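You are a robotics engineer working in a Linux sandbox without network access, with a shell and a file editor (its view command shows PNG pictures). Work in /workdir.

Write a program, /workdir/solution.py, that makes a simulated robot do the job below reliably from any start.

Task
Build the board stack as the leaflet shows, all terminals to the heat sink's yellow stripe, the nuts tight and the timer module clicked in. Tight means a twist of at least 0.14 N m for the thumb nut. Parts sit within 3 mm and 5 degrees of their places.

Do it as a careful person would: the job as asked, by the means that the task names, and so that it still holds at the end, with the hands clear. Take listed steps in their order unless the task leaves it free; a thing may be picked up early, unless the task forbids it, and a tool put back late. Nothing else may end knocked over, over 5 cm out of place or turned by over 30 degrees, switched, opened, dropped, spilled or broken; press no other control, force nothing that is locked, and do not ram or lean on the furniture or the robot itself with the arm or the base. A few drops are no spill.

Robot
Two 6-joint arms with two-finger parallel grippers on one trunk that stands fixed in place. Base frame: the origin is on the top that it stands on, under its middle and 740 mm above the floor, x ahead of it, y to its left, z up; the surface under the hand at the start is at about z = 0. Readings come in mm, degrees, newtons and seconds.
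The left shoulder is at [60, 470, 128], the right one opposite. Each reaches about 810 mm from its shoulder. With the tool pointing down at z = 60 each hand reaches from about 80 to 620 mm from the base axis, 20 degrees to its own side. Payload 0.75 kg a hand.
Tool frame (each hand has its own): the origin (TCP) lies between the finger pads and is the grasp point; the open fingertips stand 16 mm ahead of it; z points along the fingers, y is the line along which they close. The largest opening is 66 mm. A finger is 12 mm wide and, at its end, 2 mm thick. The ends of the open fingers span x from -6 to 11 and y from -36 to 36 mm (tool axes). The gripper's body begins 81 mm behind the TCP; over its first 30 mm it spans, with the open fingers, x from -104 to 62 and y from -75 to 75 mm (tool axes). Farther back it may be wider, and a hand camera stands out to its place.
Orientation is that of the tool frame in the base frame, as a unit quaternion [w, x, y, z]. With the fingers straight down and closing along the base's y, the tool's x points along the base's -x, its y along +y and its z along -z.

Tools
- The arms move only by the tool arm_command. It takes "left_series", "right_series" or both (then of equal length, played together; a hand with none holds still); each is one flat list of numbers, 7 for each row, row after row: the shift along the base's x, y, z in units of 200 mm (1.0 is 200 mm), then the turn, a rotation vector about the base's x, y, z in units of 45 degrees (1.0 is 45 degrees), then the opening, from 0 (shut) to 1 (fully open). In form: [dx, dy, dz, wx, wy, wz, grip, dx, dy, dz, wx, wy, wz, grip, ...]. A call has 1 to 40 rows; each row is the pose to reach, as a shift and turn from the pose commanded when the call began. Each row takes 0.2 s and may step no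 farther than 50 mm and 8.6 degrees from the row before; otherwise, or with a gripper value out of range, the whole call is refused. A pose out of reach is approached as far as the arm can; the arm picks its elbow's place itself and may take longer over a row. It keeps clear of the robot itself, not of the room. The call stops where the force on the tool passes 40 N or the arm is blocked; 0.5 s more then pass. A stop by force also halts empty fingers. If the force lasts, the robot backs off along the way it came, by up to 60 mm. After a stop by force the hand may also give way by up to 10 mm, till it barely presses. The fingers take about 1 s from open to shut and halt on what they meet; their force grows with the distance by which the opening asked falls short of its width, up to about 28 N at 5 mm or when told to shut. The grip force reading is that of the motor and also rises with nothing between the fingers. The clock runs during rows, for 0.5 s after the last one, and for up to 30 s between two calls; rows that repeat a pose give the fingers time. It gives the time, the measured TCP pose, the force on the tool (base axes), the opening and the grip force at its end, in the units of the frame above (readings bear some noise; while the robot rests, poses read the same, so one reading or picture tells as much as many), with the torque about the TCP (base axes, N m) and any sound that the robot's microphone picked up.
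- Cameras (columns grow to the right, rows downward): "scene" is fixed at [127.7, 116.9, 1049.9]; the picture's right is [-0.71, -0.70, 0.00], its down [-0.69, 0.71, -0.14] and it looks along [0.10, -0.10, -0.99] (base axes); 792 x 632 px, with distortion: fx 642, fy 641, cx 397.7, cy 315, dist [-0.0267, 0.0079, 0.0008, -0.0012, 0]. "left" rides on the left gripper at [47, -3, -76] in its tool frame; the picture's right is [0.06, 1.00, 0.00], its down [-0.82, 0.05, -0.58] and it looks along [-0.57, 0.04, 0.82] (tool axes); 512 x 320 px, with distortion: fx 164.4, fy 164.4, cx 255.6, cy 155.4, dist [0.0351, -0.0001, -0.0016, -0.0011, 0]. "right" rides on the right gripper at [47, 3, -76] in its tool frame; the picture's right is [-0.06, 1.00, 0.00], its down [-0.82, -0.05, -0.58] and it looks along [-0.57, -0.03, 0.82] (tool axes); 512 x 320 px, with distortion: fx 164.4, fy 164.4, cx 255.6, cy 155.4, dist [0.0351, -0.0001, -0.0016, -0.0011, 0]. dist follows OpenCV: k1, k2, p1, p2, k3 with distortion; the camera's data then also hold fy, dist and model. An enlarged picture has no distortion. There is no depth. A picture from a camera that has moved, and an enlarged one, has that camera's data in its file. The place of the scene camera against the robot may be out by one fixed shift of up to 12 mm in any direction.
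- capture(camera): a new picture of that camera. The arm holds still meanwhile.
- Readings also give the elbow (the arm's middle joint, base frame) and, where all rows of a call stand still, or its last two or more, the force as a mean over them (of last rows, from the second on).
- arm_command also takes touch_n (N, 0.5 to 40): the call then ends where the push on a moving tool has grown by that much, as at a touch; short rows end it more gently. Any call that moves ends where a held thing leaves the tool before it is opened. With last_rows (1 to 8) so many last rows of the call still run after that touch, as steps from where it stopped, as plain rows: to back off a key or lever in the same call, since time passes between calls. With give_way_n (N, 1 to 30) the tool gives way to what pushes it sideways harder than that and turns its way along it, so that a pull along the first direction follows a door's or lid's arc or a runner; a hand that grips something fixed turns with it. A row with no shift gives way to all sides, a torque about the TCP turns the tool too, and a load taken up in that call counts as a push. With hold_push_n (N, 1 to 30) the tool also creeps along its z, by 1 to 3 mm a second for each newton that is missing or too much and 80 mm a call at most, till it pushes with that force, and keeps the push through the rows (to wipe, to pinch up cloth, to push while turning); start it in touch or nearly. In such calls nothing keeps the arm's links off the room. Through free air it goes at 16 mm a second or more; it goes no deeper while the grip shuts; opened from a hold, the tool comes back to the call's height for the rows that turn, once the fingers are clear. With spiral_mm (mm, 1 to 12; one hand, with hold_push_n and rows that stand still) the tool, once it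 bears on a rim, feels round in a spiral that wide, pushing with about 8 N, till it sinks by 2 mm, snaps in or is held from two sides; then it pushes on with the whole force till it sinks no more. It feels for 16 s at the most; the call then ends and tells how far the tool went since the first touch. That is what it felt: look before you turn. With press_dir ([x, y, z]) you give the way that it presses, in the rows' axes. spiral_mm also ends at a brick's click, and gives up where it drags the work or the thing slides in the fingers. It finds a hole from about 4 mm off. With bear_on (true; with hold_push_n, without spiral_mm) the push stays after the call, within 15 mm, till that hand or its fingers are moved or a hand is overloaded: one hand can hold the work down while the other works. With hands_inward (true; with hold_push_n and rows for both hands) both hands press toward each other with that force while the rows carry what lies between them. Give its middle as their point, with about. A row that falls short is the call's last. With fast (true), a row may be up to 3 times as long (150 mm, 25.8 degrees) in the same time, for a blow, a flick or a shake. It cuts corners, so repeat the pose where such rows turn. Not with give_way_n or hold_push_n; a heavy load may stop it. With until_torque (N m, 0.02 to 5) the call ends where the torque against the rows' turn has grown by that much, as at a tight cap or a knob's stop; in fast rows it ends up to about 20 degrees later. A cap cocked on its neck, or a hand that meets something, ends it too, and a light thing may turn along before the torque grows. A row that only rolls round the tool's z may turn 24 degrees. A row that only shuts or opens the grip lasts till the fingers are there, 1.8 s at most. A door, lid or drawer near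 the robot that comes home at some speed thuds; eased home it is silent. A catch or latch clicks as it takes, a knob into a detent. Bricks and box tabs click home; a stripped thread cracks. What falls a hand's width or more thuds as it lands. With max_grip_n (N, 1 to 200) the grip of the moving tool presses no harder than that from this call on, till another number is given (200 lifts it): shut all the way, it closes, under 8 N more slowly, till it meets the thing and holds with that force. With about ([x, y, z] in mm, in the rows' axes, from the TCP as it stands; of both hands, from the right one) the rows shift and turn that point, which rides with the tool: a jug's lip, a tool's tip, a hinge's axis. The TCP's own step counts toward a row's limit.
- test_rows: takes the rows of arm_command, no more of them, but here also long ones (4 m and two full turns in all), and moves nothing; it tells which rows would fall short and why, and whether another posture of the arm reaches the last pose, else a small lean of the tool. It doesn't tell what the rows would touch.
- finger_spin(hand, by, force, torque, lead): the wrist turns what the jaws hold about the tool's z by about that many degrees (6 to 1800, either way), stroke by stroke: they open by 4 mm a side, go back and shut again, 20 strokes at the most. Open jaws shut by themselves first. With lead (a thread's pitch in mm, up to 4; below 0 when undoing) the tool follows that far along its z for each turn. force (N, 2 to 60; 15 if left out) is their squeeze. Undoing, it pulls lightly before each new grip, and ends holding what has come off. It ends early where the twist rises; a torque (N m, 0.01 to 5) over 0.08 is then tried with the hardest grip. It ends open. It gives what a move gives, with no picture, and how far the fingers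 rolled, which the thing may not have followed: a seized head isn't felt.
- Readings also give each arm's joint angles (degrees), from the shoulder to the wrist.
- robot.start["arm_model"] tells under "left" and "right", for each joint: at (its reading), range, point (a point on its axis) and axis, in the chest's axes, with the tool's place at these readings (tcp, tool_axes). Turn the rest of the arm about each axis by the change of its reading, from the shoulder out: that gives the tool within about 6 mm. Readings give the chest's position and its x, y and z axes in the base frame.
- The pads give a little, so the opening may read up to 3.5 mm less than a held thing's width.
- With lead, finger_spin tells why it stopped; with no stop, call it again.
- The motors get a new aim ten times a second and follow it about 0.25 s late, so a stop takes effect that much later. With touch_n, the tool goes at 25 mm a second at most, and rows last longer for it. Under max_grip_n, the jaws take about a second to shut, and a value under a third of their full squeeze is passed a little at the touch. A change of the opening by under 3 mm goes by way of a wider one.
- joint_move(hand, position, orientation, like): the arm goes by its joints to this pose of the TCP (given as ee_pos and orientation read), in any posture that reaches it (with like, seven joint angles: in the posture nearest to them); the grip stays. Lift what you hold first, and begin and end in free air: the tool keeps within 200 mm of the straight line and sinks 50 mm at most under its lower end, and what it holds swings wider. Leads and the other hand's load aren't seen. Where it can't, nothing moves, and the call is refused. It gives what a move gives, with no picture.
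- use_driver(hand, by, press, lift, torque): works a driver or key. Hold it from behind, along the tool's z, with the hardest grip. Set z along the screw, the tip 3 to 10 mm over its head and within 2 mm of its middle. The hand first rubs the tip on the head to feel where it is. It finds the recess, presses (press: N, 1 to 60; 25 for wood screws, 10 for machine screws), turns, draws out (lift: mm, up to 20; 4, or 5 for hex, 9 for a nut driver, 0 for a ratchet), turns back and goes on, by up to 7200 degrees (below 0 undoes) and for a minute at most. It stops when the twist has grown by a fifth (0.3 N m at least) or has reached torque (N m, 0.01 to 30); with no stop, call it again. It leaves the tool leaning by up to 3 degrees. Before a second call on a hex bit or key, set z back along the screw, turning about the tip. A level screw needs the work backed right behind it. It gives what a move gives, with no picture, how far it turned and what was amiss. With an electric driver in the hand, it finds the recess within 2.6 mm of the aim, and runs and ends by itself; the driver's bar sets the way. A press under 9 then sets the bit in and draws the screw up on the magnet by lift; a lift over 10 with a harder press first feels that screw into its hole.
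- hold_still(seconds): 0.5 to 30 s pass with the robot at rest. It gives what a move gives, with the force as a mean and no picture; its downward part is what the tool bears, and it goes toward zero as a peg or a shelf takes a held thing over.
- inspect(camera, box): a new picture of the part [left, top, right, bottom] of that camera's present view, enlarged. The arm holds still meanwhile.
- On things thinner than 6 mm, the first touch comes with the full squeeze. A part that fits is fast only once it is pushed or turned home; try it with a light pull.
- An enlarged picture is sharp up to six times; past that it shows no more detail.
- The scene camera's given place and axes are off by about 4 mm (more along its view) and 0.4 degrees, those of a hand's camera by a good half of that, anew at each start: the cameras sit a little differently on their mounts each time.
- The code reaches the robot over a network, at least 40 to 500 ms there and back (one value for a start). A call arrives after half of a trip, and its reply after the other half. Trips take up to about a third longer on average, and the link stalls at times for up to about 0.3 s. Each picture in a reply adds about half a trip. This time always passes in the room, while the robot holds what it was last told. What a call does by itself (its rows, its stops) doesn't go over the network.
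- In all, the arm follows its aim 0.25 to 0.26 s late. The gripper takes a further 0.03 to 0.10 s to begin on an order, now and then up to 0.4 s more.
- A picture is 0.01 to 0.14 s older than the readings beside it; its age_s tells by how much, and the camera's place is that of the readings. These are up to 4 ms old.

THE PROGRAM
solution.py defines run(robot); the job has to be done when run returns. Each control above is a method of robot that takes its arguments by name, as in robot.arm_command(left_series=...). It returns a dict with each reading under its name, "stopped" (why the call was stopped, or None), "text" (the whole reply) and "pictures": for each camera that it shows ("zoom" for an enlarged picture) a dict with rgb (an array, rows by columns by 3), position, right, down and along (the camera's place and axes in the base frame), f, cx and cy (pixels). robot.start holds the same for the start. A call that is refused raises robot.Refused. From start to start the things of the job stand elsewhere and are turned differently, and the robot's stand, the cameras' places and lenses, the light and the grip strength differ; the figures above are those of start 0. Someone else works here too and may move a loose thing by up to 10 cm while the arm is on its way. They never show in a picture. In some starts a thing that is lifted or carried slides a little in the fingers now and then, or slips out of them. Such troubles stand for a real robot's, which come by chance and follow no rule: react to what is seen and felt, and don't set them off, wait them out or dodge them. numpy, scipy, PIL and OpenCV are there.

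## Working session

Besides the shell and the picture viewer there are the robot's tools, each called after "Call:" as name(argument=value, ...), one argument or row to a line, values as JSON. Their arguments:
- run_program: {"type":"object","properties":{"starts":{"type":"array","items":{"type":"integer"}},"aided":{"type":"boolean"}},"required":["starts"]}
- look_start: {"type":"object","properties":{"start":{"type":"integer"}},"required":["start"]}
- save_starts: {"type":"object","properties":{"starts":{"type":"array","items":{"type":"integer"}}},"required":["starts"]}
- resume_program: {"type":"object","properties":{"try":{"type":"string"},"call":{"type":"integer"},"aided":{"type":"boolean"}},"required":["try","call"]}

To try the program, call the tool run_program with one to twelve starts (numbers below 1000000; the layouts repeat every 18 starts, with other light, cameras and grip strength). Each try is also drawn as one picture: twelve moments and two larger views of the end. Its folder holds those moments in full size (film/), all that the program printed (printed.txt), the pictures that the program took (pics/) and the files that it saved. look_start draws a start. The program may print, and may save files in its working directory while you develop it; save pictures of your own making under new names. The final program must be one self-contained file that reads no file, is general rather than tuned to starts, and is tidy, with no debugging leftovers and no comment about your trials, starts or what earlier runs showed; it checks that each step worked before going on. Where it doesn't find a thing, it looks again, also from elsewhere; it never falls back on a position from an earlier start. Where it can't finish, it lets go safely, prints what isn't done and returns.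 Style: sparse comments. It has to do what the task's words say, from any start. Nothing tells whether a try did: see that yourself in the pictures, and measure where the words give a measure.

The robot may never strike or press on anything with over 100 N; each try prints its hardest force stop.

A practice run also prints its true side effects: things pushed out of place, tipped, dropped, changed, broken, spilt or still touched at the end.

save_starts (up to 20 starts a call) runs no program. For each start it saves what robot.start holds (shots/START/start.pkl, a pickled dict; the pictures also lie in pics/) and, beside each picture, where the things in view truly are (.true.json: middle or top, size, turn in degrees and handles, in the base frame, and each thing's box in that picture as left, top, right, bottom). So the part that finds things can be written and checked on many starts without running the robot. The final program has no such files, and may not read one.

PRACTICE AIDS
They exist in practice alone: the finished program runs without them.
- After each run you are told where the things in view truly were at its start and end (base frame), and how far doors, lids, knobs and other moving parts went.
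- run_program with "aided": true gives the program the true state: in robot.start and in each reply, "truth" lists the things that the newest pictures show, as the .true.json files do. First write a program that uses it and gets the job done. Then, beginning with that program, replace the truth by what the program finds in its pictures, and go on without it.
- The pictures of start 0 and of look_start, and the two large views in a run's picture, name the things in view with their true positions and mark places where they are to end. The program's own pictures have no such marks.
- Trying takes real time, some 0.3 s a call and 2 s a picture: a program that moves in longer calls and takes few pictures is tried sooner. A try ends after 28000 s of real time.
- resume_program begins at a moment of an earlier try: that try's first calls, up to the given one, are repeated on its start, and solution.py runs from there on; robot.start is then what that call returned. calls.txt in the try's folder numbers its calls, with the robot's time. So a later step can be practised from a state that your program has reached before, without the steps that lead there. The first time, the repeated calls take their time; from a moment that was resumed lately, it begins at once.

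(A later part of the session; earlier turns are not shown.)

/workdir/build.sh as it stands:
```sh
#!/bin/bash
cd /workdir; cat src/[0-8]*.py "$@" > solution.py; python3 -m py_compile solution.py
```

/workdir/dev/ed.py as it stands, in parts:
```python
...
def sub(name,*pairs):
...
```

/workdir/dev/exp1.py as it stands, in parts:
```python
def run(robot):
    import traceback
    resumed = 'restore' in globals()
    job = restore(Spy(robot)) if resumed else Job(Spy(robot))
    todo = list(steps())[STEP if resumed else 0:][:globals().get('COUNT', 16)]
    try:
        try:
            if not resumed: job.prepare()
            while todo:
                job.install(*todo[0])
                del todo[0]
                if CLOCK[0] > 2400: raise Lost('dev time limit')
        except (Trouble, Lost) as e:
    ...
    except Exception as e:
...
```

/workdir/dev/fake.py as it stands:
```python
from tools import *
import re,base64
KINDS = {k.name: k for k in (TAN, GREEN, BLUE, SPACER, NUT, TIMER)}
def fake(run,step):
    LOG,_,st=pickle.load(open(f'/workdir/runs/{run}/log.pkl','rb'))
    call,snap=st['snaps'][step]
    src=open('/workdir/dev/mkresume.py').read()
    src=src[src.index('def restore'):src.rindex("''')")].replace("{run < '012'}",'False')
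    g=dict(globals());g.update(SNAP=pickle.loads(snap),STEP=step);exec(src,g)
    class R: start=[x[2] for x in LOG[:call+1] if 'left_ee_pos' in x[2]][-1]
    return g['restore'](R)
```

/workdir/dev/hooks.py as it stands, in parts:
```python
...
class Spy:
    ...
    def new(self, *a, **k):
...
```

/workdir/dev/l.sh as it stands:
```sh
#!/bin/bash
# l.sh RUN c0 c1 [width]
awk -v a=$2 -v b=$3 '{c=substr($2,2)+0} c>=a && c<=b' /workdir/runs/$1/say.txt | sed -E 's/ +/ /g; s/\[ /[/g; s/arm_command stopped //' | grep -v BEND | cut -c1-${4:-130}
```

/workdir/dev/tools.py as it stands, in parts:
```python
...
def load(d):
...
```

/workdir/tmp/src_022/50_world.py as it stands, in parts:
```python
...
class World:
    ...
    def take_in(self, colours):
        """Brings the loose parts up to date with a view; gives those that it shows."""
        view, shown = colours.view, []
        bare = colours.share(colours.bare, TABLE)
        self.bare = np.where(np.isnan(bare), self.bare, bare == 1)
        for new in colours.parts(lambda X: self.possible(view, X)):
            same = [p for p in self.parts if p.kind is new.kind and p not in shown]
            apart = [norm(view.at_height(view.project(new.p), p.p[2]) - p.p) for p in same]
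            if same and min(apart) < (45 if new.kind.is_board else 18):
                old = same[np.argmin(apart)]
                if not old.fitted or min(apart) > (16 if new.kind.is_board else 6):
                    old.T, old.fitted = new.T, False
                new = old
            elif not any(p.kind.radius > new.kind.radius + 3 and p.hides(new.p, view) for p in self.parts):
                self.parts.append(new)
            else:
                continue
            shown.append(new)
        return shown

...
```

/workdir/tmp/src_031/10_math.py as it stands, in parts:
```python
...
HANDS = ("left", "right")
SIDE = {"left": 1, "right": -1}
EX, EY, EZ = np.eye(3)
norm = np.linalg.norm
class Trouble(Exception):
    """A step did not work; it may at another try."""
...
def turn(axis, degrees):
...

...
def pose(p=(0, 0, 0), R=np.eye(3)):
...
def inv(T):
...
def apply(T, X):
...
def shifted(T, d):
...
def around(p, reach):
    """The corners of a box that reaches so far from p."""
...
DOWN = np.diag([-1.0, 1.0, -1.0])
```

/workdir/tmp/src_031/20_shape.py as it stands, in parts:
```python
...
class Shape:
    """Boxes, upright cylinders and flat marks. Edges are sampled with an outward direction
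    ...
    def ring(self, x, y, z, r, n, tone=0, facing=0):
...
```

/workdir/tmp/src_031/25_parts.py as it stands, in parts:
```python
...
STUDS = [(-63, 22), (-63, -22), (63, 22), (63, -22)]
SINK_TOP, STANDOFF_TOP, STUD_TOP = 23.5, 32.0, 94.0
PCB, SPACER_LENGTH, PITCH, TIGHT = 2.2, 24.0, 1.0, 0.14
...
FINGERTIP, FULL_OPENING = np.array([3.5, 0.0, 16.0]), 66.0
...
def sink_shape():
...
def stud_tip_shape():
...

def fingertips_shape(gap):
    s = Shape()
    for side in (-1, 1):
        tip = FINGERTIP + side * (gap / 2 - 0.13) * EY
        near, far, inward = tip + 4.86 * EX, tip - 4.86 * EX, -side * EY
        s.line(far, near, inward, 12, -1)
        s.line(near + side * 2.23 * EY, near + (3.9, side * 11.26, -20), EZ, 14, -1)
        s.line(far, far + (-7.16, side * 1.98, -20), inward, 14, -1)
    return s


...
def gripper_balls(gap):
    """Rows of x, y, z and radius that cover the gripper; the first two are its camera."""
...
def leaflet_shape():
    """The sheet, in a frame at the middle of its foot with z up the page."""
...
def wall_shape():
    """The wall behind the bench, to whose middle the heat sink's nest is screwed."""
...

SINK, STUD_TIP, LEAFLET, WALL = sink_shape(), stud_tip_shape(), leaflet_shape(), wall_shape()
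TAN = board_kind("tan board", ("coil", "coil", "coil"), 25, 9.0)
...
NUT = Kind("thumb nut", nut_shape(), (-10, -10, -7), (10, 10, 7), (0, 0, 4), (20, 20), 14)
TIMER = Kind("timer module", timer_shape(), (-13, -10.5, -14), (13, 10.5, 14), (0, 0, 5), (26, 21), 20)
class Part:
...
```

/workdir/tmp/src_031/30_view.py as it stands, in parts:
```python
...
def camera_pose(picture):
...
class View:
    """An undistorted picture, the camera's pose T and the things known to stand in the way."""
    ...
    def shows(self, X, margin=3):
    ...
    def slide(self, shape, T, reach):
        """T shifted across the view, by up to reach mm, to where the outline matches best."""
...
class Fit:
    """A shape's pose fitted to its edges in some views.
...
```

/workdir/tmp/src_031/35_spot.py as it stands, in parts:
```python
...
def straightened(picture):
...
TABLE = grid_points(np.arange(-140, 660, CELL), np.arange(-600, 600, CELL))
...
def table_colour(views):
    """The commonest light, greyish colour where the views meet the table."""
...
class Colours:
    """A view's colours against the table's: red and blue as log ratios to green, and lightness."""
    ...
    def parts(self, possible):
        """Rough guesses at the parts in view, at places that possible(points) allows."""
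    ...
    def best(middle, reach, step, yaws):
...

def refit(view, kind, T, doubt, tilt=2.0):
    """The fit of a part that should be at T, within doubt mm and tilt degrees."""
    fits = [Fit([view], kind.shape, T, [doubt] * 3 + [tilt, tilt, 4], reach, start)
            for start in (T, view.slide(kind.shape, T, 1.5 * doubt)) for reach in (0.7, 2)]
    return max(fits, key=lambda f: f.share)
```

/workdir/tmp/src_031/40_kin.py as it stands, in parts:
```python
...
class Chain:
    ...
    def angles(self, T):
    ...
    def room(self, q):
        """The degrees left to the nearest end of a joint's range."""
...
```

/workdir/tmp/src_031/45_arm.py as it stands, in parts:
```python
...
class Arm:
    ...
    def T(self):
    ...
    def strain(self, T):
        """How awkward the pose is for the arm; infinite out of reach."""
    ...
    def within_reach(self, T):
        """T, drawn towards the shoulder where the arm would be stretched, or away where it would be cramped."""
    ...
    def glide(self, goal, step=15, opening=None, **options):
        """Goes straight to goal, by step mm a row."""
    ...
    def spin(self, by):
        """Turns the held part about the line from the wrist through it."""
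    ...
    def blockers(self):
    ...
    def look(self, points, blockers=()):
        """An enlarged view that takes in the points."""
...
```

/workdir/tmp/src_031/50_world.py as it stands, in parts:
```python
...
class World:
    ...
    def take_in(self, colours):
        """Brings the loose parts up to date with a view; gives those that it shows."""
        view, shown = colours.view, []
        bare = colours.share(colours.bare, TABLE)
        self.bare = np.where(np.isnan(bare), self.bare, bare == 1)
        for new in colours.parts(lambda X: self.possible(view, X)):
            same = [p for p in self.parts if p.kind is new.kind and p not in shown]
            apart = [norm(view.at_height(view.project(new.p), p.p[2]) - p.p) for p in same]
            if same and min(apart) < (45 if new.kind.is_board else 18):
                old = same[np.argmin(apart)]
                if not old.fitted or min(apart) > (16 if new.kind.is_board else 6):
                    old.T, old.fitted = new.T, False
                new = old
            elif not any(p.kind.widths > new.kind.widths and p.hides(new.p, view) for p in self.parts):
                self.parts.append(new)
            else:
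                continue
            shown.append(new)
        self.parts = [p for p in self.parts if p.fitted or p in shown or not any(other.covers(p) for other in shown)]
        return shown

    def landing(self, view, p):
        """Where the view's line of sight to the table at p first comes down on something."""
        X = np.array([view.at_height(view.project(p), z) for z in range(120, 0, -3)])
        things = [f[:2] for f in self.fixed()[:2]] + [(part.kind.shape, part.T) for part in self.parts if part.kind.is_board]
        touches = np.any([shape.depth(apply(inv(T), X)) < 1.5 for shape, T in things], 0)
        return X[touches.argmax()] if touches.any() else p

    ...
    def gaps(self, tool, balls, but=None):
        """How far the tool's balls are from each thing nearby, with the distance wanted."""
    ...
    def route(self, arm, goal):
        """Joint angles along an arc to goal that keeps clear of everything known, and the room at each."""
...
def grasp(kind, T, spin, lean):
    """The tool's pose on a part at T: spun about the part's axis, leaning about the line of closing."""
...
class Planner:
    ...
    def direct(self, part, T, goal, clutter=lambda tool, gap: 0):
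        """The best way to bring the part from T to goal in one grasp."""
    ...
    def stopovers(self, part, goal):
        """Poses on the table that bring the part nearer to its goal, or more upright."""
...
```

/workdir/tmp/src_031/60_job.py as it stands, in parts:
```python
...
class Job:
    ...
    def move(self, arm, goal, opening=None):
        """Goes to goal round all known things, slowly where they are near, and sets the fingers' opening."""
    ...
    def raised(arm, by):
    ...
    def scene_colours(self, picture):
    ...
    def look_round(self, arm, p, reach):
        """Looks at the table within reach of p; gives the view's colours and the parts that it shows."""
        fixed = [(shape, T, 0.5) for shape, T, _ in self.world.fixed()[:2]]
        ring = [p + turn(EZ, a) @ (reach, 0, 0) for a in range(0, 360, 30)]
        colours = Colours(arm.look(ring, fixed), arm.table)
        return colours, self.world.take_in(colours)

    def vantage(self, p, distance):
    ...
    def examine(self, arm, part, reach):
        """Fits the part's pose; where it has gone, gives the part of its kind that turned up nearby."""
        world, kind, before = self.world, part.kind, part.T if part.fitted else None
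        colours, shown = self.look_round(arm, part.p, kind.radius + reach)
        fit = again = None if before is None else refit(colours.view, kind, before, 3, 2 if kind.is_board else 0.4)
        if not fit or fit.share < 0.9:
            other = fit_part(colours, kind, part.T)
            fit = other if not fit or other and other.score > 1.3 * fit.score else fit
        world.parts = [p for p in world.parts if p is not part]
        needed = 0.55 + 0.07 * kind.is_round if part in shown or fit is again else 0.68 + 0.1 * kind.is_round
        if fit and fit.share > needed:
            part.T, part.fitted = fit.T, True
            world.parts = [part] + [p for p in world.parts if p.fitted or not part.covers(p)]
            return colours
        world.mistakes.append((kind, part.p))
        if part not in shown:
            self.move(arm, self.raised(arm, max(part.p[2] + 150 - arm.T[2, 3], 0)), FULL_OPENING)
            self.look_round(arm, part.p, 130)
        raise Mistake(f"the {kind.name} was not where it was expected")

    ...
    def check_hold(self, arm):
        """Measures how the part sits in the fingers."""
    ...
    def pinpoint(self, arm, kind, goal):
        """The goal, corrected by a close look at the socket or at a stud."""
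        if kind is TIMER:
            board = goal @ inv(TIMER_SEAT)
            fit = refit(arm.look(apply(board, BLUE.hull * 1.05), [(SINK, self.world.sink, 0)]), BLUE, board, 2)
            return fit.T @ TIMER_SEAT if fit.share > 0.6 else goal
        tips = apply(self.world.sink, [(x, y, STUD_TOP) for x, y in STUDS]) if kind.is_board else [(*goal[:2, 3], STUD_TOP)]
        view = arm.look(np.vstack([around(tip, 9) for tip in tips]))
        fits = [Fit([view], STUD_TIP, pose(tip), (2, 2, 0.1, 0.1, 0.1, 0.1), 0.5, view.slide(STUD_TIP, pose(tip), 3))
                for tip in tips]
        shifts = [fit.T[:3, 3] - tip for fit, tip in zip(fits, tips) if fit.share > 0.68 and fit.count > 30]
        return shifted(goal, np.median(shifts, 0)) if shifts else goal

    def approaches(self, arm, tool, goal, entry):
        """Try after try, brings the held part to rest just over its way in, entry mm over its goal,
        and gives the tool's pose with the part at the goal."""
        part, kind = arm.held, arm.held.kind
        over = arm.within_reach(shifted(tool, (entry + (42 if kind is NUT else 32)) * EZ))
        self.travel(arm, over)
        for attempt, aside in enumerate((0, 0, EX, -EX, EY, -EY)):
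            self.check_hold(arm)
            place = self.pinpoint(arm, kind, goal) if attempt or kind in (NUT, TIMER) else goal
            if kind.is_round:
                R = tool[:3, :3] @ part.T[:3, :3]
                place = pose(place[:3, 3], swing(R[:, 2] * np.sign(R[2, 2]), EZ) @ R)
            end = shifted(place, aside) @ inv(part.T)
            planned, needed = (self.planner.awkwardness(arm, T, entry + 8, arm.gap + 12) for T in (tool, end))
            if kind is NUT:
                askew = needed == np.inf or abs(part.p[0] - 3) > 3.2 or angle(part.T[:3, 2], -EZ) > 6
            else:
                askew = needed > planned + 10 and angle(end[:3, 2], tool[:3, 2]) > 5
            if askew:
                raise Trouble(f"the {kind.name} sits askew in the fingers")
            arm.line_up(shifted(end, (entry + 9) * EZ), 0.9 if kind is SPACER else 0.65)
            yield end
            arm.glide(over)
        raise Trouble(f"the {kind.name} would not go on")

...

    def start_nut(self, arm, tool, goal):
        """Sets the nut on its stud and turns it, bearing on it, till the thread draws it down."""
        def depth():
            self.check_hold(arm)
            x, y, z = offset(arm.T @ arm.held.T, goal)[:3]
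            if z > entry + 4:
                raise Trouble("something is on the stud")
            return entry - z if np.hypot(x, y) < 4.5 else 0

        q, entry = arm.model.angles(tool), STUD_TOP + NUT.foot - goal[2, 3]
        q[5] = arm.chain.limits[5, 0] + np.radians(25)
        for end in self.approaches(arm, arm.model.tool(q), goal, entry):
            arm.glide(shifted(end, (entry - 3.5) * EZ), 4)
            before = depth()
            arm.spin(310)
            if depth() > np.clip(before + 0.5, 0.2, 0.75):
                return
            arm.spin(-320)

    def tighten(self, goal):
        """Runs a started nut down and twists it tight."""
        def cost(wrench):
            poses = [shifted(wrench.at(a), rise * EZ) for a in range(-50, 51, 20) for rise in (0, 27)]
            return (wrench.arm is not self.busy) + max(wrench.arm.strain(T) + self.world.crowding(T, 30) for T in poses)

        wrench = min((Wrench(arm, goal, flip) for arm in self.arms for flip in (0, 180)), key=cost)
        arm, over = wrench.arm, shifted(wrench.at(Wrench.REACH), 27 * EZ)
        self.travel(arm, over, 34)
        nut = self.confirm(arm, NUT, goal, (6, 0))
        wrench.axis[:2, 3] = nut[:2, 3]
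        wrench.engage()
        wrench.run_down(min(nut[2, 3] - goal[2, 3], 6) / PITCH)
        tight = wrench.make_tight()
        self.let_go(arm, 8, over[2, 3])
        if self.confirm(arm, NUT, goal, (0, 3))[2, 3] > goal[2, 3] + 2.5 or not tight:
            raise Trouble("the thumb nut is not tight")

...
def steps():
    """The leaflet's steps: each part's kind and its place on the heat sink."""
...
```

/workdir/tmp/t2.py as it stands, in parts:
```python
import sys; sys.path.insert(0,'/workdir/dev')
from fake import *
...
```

```bash
cd /workdir; cat dev/ed.py; cat > tmp/e.py <<'E'
import sys; sys.path.insert(0,'/workdir/dev')
from ed import sub
sub('25', '''def fingertips_shape(gap):''', '''def pad_shape():
    """The top board's pad round a stud, in the frame of the stud's tip."""
    s = Shape(slack=0.45)
    s.ring(0, 0, STANDOFF_TOP + 3 * PCB + 2 * SPACER_LENGTH - STUD_TOP, 5.95, 48, 1)
    return s


def fingertips_shape(gap):''',
'''SINK, STUD_TIP, LEAFLET, WALL = sink_shape(), stud_tip_shape(), leaflet_shape(), wall_shape()''',
'''SINK, STUD_TIP, PAD, LEAFLET, WALL = sink_shape(), stud_tip_shape(), pad_shape(), leaflet_shape(), wall_shape()''')
sub('35', '''def refit(view, kind, T, doubt, tilt=2.0):''', '''def centred(view, shape, p, reach):
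    """The point p, moved by up to reach mm onto an upright shape if that shows."""
    fit = Fit([view], shape, pose(p), (reach, reach, 0.1, 0.1, 0.1, 0.1), 0.5, view.slide(shape, pose(p), reach))
    return fit.T[:3, 3] if fit.share > 0.68 and fit.count > 30 or fit.share > 0.8 and fit.count > 16 else p


def refit(view, kind, T, doubt, tilt=2.0):''')
sub('50', 'p.kind.widths > new.kind.widths', 'p.kind.radius > new.kind.radius',
'''    def landing(self, view, p):''', '''    def forget_boards(self, view, shown):
        """Drops the boards guessed at that the view would show whole, but does not."""
        self.parts = [p for p in self.parts if p.fitted or p in shown
                      or not (p.kind.is_board and view.shows(apply(p.T, p.kind.hull)).all())]

    def mounted(self, T):
        """Whether a part at T is one of the stack, or sits on a stud."""
        p = apply(inv(self.sink), T[:3, 3])
        return self.stack.depth(p[None])[0] < 2 or norm(STUDS - p[:2], axis=1).min() < 5

    def landing(self, view, p):''')
sub('60', '''        return colours, self.world.take_in(colours)
''', '''        shown = self.world.take_in(colours)
        self.world.forget_boards(colours.view, shown)
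        return colours, shown
''',
'if fit and fit.share > needed:', 'if fit and fit.share > needed and not world.mounted(fit.T):',
('        tips = apply(self.world.sink, [(x, y, STUD_TOP)', '    def approaches('), '''        tips = apply(self.world.sink, [(x, y, STUD_TOP) for x, y in STUDS])
        tips = tips[norm((tips - goal[:3, 3])[:, :2], axis=1) < kind.radius]
        view = arm.look(np.vstack([around(tip, 10) for tip in tips]))
        starts, reach = ([centred(view, PAD, tips[0], 4)], 0.8) if kind is NUT else (tips, 3)
        shifts = [shift for shift in [centred(view, STUD_TIP, p, reach) for p in starts] - tips if shift.any()]
        return shifted(goal, np.median(shifts, 0)) if shifts else goal

''',
('    def start_nut(', '    def tighten('), '''    def nut_seating(self, arm, stud):
        """How far the held nut has come down on the stud, and how far it is off its axis."""
        self.check_hold(arm)
        p = apply(arm.T, arm.held.p)
        depth = STUD_TOP + NUT.foot - p[2]
        if depth < -4:
            raise Trouble("something is on the stud")
        return depth, norm(p[:2] - stud[:2])

    def start_nut(self, arm, tool, goal):
        """Sets the nut on its stud's chamfer and turns it, bearing on it, so that the thread takes it."""
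        q, entry = arm.model.angles(tool), STUD_TOP + NUT.foot - goal[2, 3]
        q[5] = arm.chain.limits[5, 0] + np.radians(25)
        tool = arm.model.tool(q)
        tool = shifted(tool, goal[:3, 3] - apply(tool, arm.held.p + 3 * EX))
        for attempt, end in enumerate(self.approaches(arm, tool, goal, entry)):
            stud = apply(end, arm.held.p)
            arm.glide(shifted(end, (entry - 3.5) * EZ), 4)
            depth, aside = self.nut_seating(arm, stud)
            seated = depth > (0.35 if aside < 2 else 0.75) and aside < 4.5
            if not seated and attempt < 2:
                continue
            arm.spin(310)
            depth, aside = self.nut_seating(arm, stud)
            if depth > 0.75 and aside < 4.5 or seated and aside < 2.5:
                return
            if not seated:
                arm.glide(self.raised(arm, 12))
            arm.spin(-320)

''')
E
python3 tmp/e.py; ./build.sh; python3 dev/lint.py | head; for s in 41 46 49; do grep -n "SABOTAGE timer" runs/031_start$s/say.txt; tail -2 runs/031_start$s/say.txt | cut -c1-100; done
```

```text
import glob
def sub(name,*pairs):
    p=glob.glob(f'/workdir/src/{name}*')[0] if '/' not in name else '/workdir/'+name;s=open(p).read()
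    for a,b in zip(pairs[::2],pairs[1::2]):
        if isinstance(a,tuple):
            i=s.index(a[0]);j=s.index(a[1],i) if a[1] else len(s);s=s[:i]+b+s[j:]
        else:
            assert a in s,(name,a);s=s.replace(a,b)
    open(p,'w').write(s)
unused globals ['run']
unused attrs ['__lt__']
unknown attrs ['FIRM', 'LIGHT', 'LOOSE', 'REACH']
long lines 27
958:1304.2 c719 SABOTAGE timer module 19 33
1591.9 c898 BEND [-33.8   31.13  78.39   4.89  62.97 -38.49]
1593.9 c899   move left [305. 418. 210.] [-0.63 -1.55  1.47 -0.16 -0.83  0.27]
923:1218.9 c689 SABOTAGE timer module 19 24
1357.5 c780 BEND [ 53.37  16.45  63.84  -7.42  82.28 108.29]
1359.7 c781   move right [ 305. -418.  210.] [ 1.4  -0.05  2.9   0.35 -0.63 -0.1 ]
849:1188.1 c643 SABOTAGE timer module 8 18
1388.1 c749 BEND [29.21 41.48 64.1  23.18 94.47 50.6 ]
1390.9 c750   move right [ 304. -418.  210.] [ 1.48 -1.46  4.5   0.07 -0.5   1.03]
```

```bash
cd /workdir; dev/l.sh 031_start41 719 745 150 | grep -v "saw$\|grip 66\|settle\|SCENE\|move"; echo;  dev/l.sh 031_start46 689 712 150 | grep -v "saw$\|grip 66\|settle\|SCENE\|move"; echo; dev/l.sh 031_start49 643 740 150 | grep -v "saw\|grip \|settle\|SCENE\|move\|fit_part"
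```

```text
1304.2 c719 glide [0.2 -0.2 -0.4 -0.3 0.3 0.3] F [-0.2, -0.7, -4.5] gap 19.90
1304.2 c719 SABOTAGE timer module 19 33
1311.4 c720 SOUND heard: thud
1312.5 c721 TROUBLE Slip('the timer module has fallen') 
1315.1 c723 glide [0.4 -0.9 -4.6 -0.3 -0. 0.1] F [-0.9, -2.1, -2.9] gap 0.00
1318.0 c725 saw tim[445. 201.]
1318.0 c725 newcomers timer module [462. 218.]
1324.8 c728 saw tim[454. 211.]
1324.8 c728 fit_part timer module 1.00 56 [453.6 210.2 13.7] yaw -139.2 tilt 179.5 TRUTH timer module [459.0, 224.0, 14.0] yaw 41.0 tilt 180
1324.8 c728 examined [453.6 210.2 13.7] yaw -139.2 tilt 179.5 TRUTH timer module [459.0, 224.0, 14.0] yaw 41.0 tilt 180
1324.8 c728 plan timer module [454. 210. 14.] left 151.84 stopover leans 54 35 [129. 74. 20.]
1332.7 c730 fit_part timer module NONE [453.6 210.2 13.7] yaw -139.2 tilt 179.5 TRUTH timer module [459.0, 224.0, 14.0] yaw 41.0 tilt 180
1334.4 c732 TROUBLE Mistake('the timer module was not where it was expected') 0.00/0
1338.5 c734 saw tim[445. 201.]
1358.4 c745 saw tim[447. 208.]

1218.9 c689 glide [0.1 -0.6 -6.2 -0.7 0.1 0. ] F [0.6, -0.3, -3.0] gap 20.00
1218.9 c689 SABOTAGE timer module 19 24
1225.4 c691 TROUBLE Slip('the timer module has fallen') 
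1227.9 c693 glide [0.8 -1. -1.1 -0.2 -0.3 -0.1] F [-1.2, -3.0, -4.0] gap 0.20
1230.3 c695 newcomers timer module [402. -8.] [404. -29.]
1236.9 c698 fit_part timer module 0.87 91 [361.2 -20.2 105.3] yaw -86.0 tilt 89.7 TRUTH timer module [362.0, -17.0, 104.0] yaw -86.0 tilt 90
1236.9 c698 examined [361.2 -20.2 105.3] yaw -86.0 tilt 89.7 TRUTH timer module [362.0, -17.0, 104.0] yaw -86.0 tilt 90
1236.9 c698 TROUBLE Trouble('the timer module is out of reach') 
1241.6 c699 TROUBLE Trouble('the timer module is out of reach') 
1243.3 c700 TROUBLE Trouble('the timer module is out of reach') 

1188.1 c643 glide [-1.6 -0.6 -3.3 -0.2 0.6 -0.1] F [0.9, 0.2, -2.4] gap 19.80
1188.1 c643 SABOTAGE timer module 8 18
1192.4 c644 SOUND heard: thud
1193.6 c645 TROUBLE Slip('the timer module has fallen') 
1196.2 c647 glide [-0.4 -0.4 -1.7 -0.2 0.2 0. ] F [1.4, 1.6, -0.3] gap 0.10
1198.8 c649 newcomers timer module [372. -173.]
1204.5 c652 examined [375.2 -177.4 10.6] yaw -121.4 tilt 90.7 TRUTH timer module [382.0, -176.0, 14.0] yaw -17.0 tilt 180
1204.5 c652 plan timer module [375. -177. 11.] right 12.56 stopover leans 45 45 [395. -351. 25.]
1214.8 c654 TROUBLE Mistake('the timer module was not where it was expected') 0.34/34
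1340.2 c728 STOPPED short ["row 4 (row 4: the arm can't take that pose from this posture; short by 66.0 mm and 6.0 degrees)"]
1342.6 c730 plan timer module [365. -170. 16.] right 1.05 leans 0 0 [259. -10. 118.]
1346.7 c732 examined [370.6 -173.7 12.1] yaw 163.0 tilt 179.4 TRUTH timer module [382.0, -176.0, 14.0] yaw -17.0 tilt 180
1346.7 c732 plan timer module [371. -174. 12.] right 140.16 stopover leans 34 55 [82. -121. 22.]
1346.7 c732 TROUBLE Trouble('the timer module cannot be reached') 
1356.6 c735 glide [-0.4 -0.3 -2.4 -0.3 0.4 0.4] F [-0.7, 0.4, -3.5] gap 65.90
1356.6 c735 plan timer module [371. -174. 12.] right 140.16 stopover leans 34 55 [82. -121. 22.]
1362.8 c736 STOPPED in row 13 (right hand): the force on the tool passed its limit at 40 N (the readings are from after the stop); the commanded pose 
1362.8 c736 TROUBLE Trouble('the arm was stopped on its way') 
1366.2 c739 glide [-0.7 0.4 -0.2 -0.1 0.7 0.1] F [-2.3, -0.1, -3.1] gap 65.90
1366.2 c739 plan timer module [371. -174. 12.] right 140.21 stopover leans 34 55 [82. -121. 22.]
1372.4 c740 STOPPED in row 16 (right hand): the force on the tool passed its limit at 40 N (the readings are from after the stop); the commanded pose 
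1372.4 c740 TROUBLE Trouble('the arm was stopped on its way') 
```

```bash
cd /workdir; cat > tmp/t2.py <<'E'
import sys; sys.path.insert(0,'/workdir/dev')
from fake import *
j=fake('031_start49',15);w=j.world;pl=j.planner
kind,at=list(steps())[15];goal=w.sink@pose(at)
w.parts=[]
part=Part(TIMER,pose((370.6,-173.7,12.1),turn(EZ,163)@turn(EX,180)));part.fitted=True;w.parts.append(part)
for stop in pl.stopovers(part,goal)[::4]:
    m=pl.direct(part,part.T,stop);n=pl.direct(part,stop,pose((*stop[:2,3],14)))
    print(stop[:3,3],round(m.cost,1),round(n.cost,1))
    if m.arm: print('   ',w.gaps(m.pick,gripper_balls(41),part)[:,0],w.gaps(m.put,gripper_balls(41),part)[:,0])
print(w.leaflet[:3,3],w.sink[:3,3])
j=fake('031_start46',15);w=j.world;pl=j.planner;goal=w.sink@pose(at)
LOG,V,st=load('031_start46');T=[f for f in st['fits'] if f[0]==698][-1][2]
part=Part(TIMER,T);part.fitted=True;w.parts=[part];print(T,w.sink[:3,3],w.leaflet[:3,3])
for a in j.arms:
  for lean in (25,45,65,-25,-45,-65,90,-90):
    for spin in TIMER.spins:
        t=grasp(TIMER,T,spin,lean)
        if t[2,2]<-.4 and abs(t[2,1])<.5: print(a.hand,lean,spin,np.degrees(a.model.angles(shifted(t,30*EZ))).round(),a.strain(t))
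E
python3 tmp/t2.py
```

```text
[  84. -120.   13.] 164.7 6.0
    [ 81.17 122.16 -10.7  304.36  84.11  39.5 ] [ 96.4  125.05 317.5   -4.46 535.61   8.42]
[  84. -120.   13.] 328.7 137.2
    [ 82.23 122.98 -40.27 306.01  77.92  20.81] [ 60.68  64.3  221.63  85.44 433.79  16.96]
[  84. -120.   13.] 223.2 13.9
    [ 82.27 122.53 -12.55 301.5  105.83  37.4 ] [ -2.37  15.7  217.78  12.49 423.08 -12.24]
[ 372. -328.   13.] 332.1 94.3
    [ 82.6  122.95 -21.56 310.16  35.98 -15.08] [171.17 174.11  65.63 118.27 230.73  72.22]
[ 372. -328.   13.] 130.4 9.8
    [ 81.17 122.16 -10.7  304.36  84.11  39.5 ] [217.19 255.64  67.1  197.51 134.45   8.42]
[ 372. -328.   13.] 196.7 10.1
    [ 81.17 122.16 -10.7  304.36  84.11  39.5 ] [125.05 148.91  -9.69 226.12 135.72   8.42]
[ 500. -328.   13.] 333.8 inf
    [ 82.6  122.95 -21.56 310.16  35.98 -15.08] [215.19 232.93   4.3  221.18 102.73  72.22]
[ 500. -328.   13.] 135.3 208.3
    [ 81.17 122.16 -10.7  304.36  84.11  39.5 ] [282.23 322.2   89.71 321.01   6.45   8.42]
[ 500. -328.   13.] 532.9 9.6
    [ 82.23 122.98 -40.27 306.01  77.92  20.81] [215.11 240.26 -22.56 344.21  17.71  16.96]
[412.66 -34.88   0.  ] [246.66  -6.88   0.  ]
[[  0.07   0.     1.   361.18]
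 [ -1.     0.01   0.07 -20.24]
 [ -0.01  -1.     0.   105.3 ]
 [  0.     0.     0.     1.  ]] [357.04 -14.35   0.  ] [510.75  -0.2    0.  ]
left 25 270 [-43.  81.   1. -63. 134.  97.] inf
left 45 270 [-46.  76.   1. -43. 129. 106.] inf
left 65 270 [-50.  72.   1. -23. 123. 112.] inf
left -25 90 [-43.  82.   1. -63. 133. -82.] inf
left -45 90 [-46.  76.   1. -42. 129. -73.] inf
left -65 90 [-50.  72.   1. -23. 122. -68.] inf
left 90 270 [-57.  69.   1.   0. 113. 115.] inf
left -90 90 [-57.  69.   1.   1. 112. -65.] inf
right 25 270 [  42.   82.    0.   64.  140. -110.] inf
right 45 270 [  44.   76.    0.   43.  133. -121.] inf
right 65 270 [  48.   71.    0.   25.  125. -127.] inf
right -25 90 [ 42.  82.   0.  64. 140.  69.] inf
right -45 90 [ 44.  76.   0.  43. 133.  59.] inf
right -65 90 [ 48.  72.   0.  25. 125.  52.] inf
right 90 270 [  55.   54.   28.    3.   98. -130.] 3.671476226070037
right -90 90 [54. 55. 26.  4. 99. 49.] 4.008561920439644
```

```bash
cd /workdir; cat > tmp/e.py <<'E'
import sys; sys.path.insert(0,'/workdir/dev')
from ed import sub
sub('60', ('    def scene_colours(', '        if sink is None:'), '''    def scene_colours(self, reply=None):
        picture = straightened((reply or self.robot.capture(camera="scene"))["pictures"]["scene"])
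        view = View(picture, camera_pose(picture))
        return Colours(view, table_colour([view]))

    def glimpses(self):
        """Views from all the cameras, with the hands moved from place to place."""
        for x, y in ((280, 280), (200, 120), (300, 150)):
            for arm in self.arms:
                arm.glide(arm.within_reach(pose((x, SIDE[arm.hand] * y, 260), DOWN)), 30)
                yield Colours(arm.look(TABLE), arm.table)
            yield self.scene_colours()

    def prepare(self):
        pictures = {hand: straightened(self.robot.start["pictures"][hand]) for hand in HANDS}
        seen, first = [self.scene_colours(self.robot.start)], [arm.q for arm in self.arms]
        for arm in self.arms:
            view = View(pictures[arm.hand], arm.T @ arm.mount, arm.blockers())
            arm.table = table_colour([view])
            seen.append(Colours(view, arm.table))
        sink = next((T for T in map(find_sink, itertools.chain(seen, self.glimpses())) if T is not None), None)
''',
'''        colours, world = self.scene_colours(straightened(self.robot.capture(camera="scene")["pictures"]["scene"])), self.world
''','''        colours, world = self.scene_colours(), self.world
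''',
'''        return self.planner.best(part, goal, clutter)
''','''        move = self.planner.best(part, goal, clutter)
        if move.cost > 90 and (part.fitted or not move.arm):
            raise Trouble(f"the {part.kind.name} cannot be reached")
        return move
''',
'''        if move.cost > 90:
            raise Trouble(f"the {kind.name} cannot be reached")
''','',
'            except Trouble as trouble:\n','            except (Trouble, self.robot.Refused) as trouble:\n',
'    except (Trouble, Lost, robot.Refused) as reason:','    except Exception as reason:',
'with contextlib.suppress(Trouble, self.robot.Refused):','with contextlib.suppress(Exception):')
sub('50','''        if not best.arm:
            raise Trouble(f"the {part.kind.name} is out of reach")
''','')
E
python3 tmp/e.py; ./build.sh; python3 dev/lint.py; cat src/10_math.py | sed -n 1,45p; awk 'length>120 {print FILENAME": "FNR": "length}' src/*.py | tr '\n' ';'
```

```text
unused globals ['run']
unused attrs ['__lt__']
unknown attrs ['FIRM', 'LIGHT', 'LOOSE', 'REACH']
long lines 26
"""Builds the board stack: three boards, eight spacers, four thumb nuts and the timer module.

Lengths are in mm. A pose is a 4x4 matrix. Parts are located by fitting their edges in the
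hand cameras' pictures; the same fits calibrate the arms as the job goes on.
"""
import contextlib
import functools
import itertools

import cv2
import numpy as np
from scipy.spatial import ConvexHull
from scipy.spatial.transform import Rotation

HANDS = ("left", "right")
SIDE = {"left": 1, "right": -1}
EX, EY, EZ = np.eye(3)
norm = np.linalg.norm


class Trouble(Exception):
    """A step did not work; it may at another try."""


class Mistake(Trouble):
    """A part is not where it was thought to be."""


class Slip(Trouble):
    """A part has left the fingers."""

    def __init__(self, kind):
        super().__init__(f"the {kind.name} has fallen")
        self.kind = kind


class Lost(Exception):
    """The job cannot go on."""


# ---------------------------------------------------------------- geometry

def unit(v):
    v = np.asarray(v, float)
    return v / (norm(v, axis=-1, keepdims=True) + 1e-12)
src/25_parts.py: 119: 127;src/35_spot.py: 23: 122;src/35_spot.py: 88: 125;src/35_spot.py: 134: 136;src/35_spot.py: 160: 122;src/35_spot.py: 169: 123;src/35_spot.py: 170: 127;src/35_spot.py: 191: 127;src/35_spot.py: 291: 121;src/45_arm.py: 145: 129;src/45_arm.py: 309: 130;src/50_world.py: 63: 125;src/50_world.py: 107: 127;src/50_world.py: 115: 130;src/50_world.py: 123: 126;src/50_world.py: 231: 126;src/50_world.py: 263: 126;src/60_job.py: 92: 136;src/60_job.py: 123: 128;src/60_job.py: 144: 126;src/60_job.py: 206: 122;src/60_job.py: 232: 128;src/60_job.py: 235: 132;src/60_job.py: 446: 122;src/60_job.py: 461: 130;src/60_job.py: 466: 127;
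```

```bash
cd /workdir; cat > tmp/e.py <<'E'
import sys; sys.path.insert(0,'/workdir/dev')
from ed import sub
sub('50',('        for rise in range(0, 120, 10):','    def route('),'''        def room(over):
            return min(self.gaps(over, gripper_balls(FULL_OPENING))[:, 0].min(), 12)

        best = max((arm.within_reach(shifted(T, rise * EZ)) for rise in range(0, 120, 10)), key=room)
        if room(best) < -4:
            raise Trouble("there is no room for the hand")
        return best

''')
E
python3 tmp/e.py; ./build.sh; python3 dev/lint.py; ./build.sh dev/hooks.py dev/exp1.py
```

```text
unused globals ['run']
unused attrs ['__lt__']
unknown attrs ['FIRM', 'LIGHT', 'LOOSE', 'REACH']
long lines 26
```

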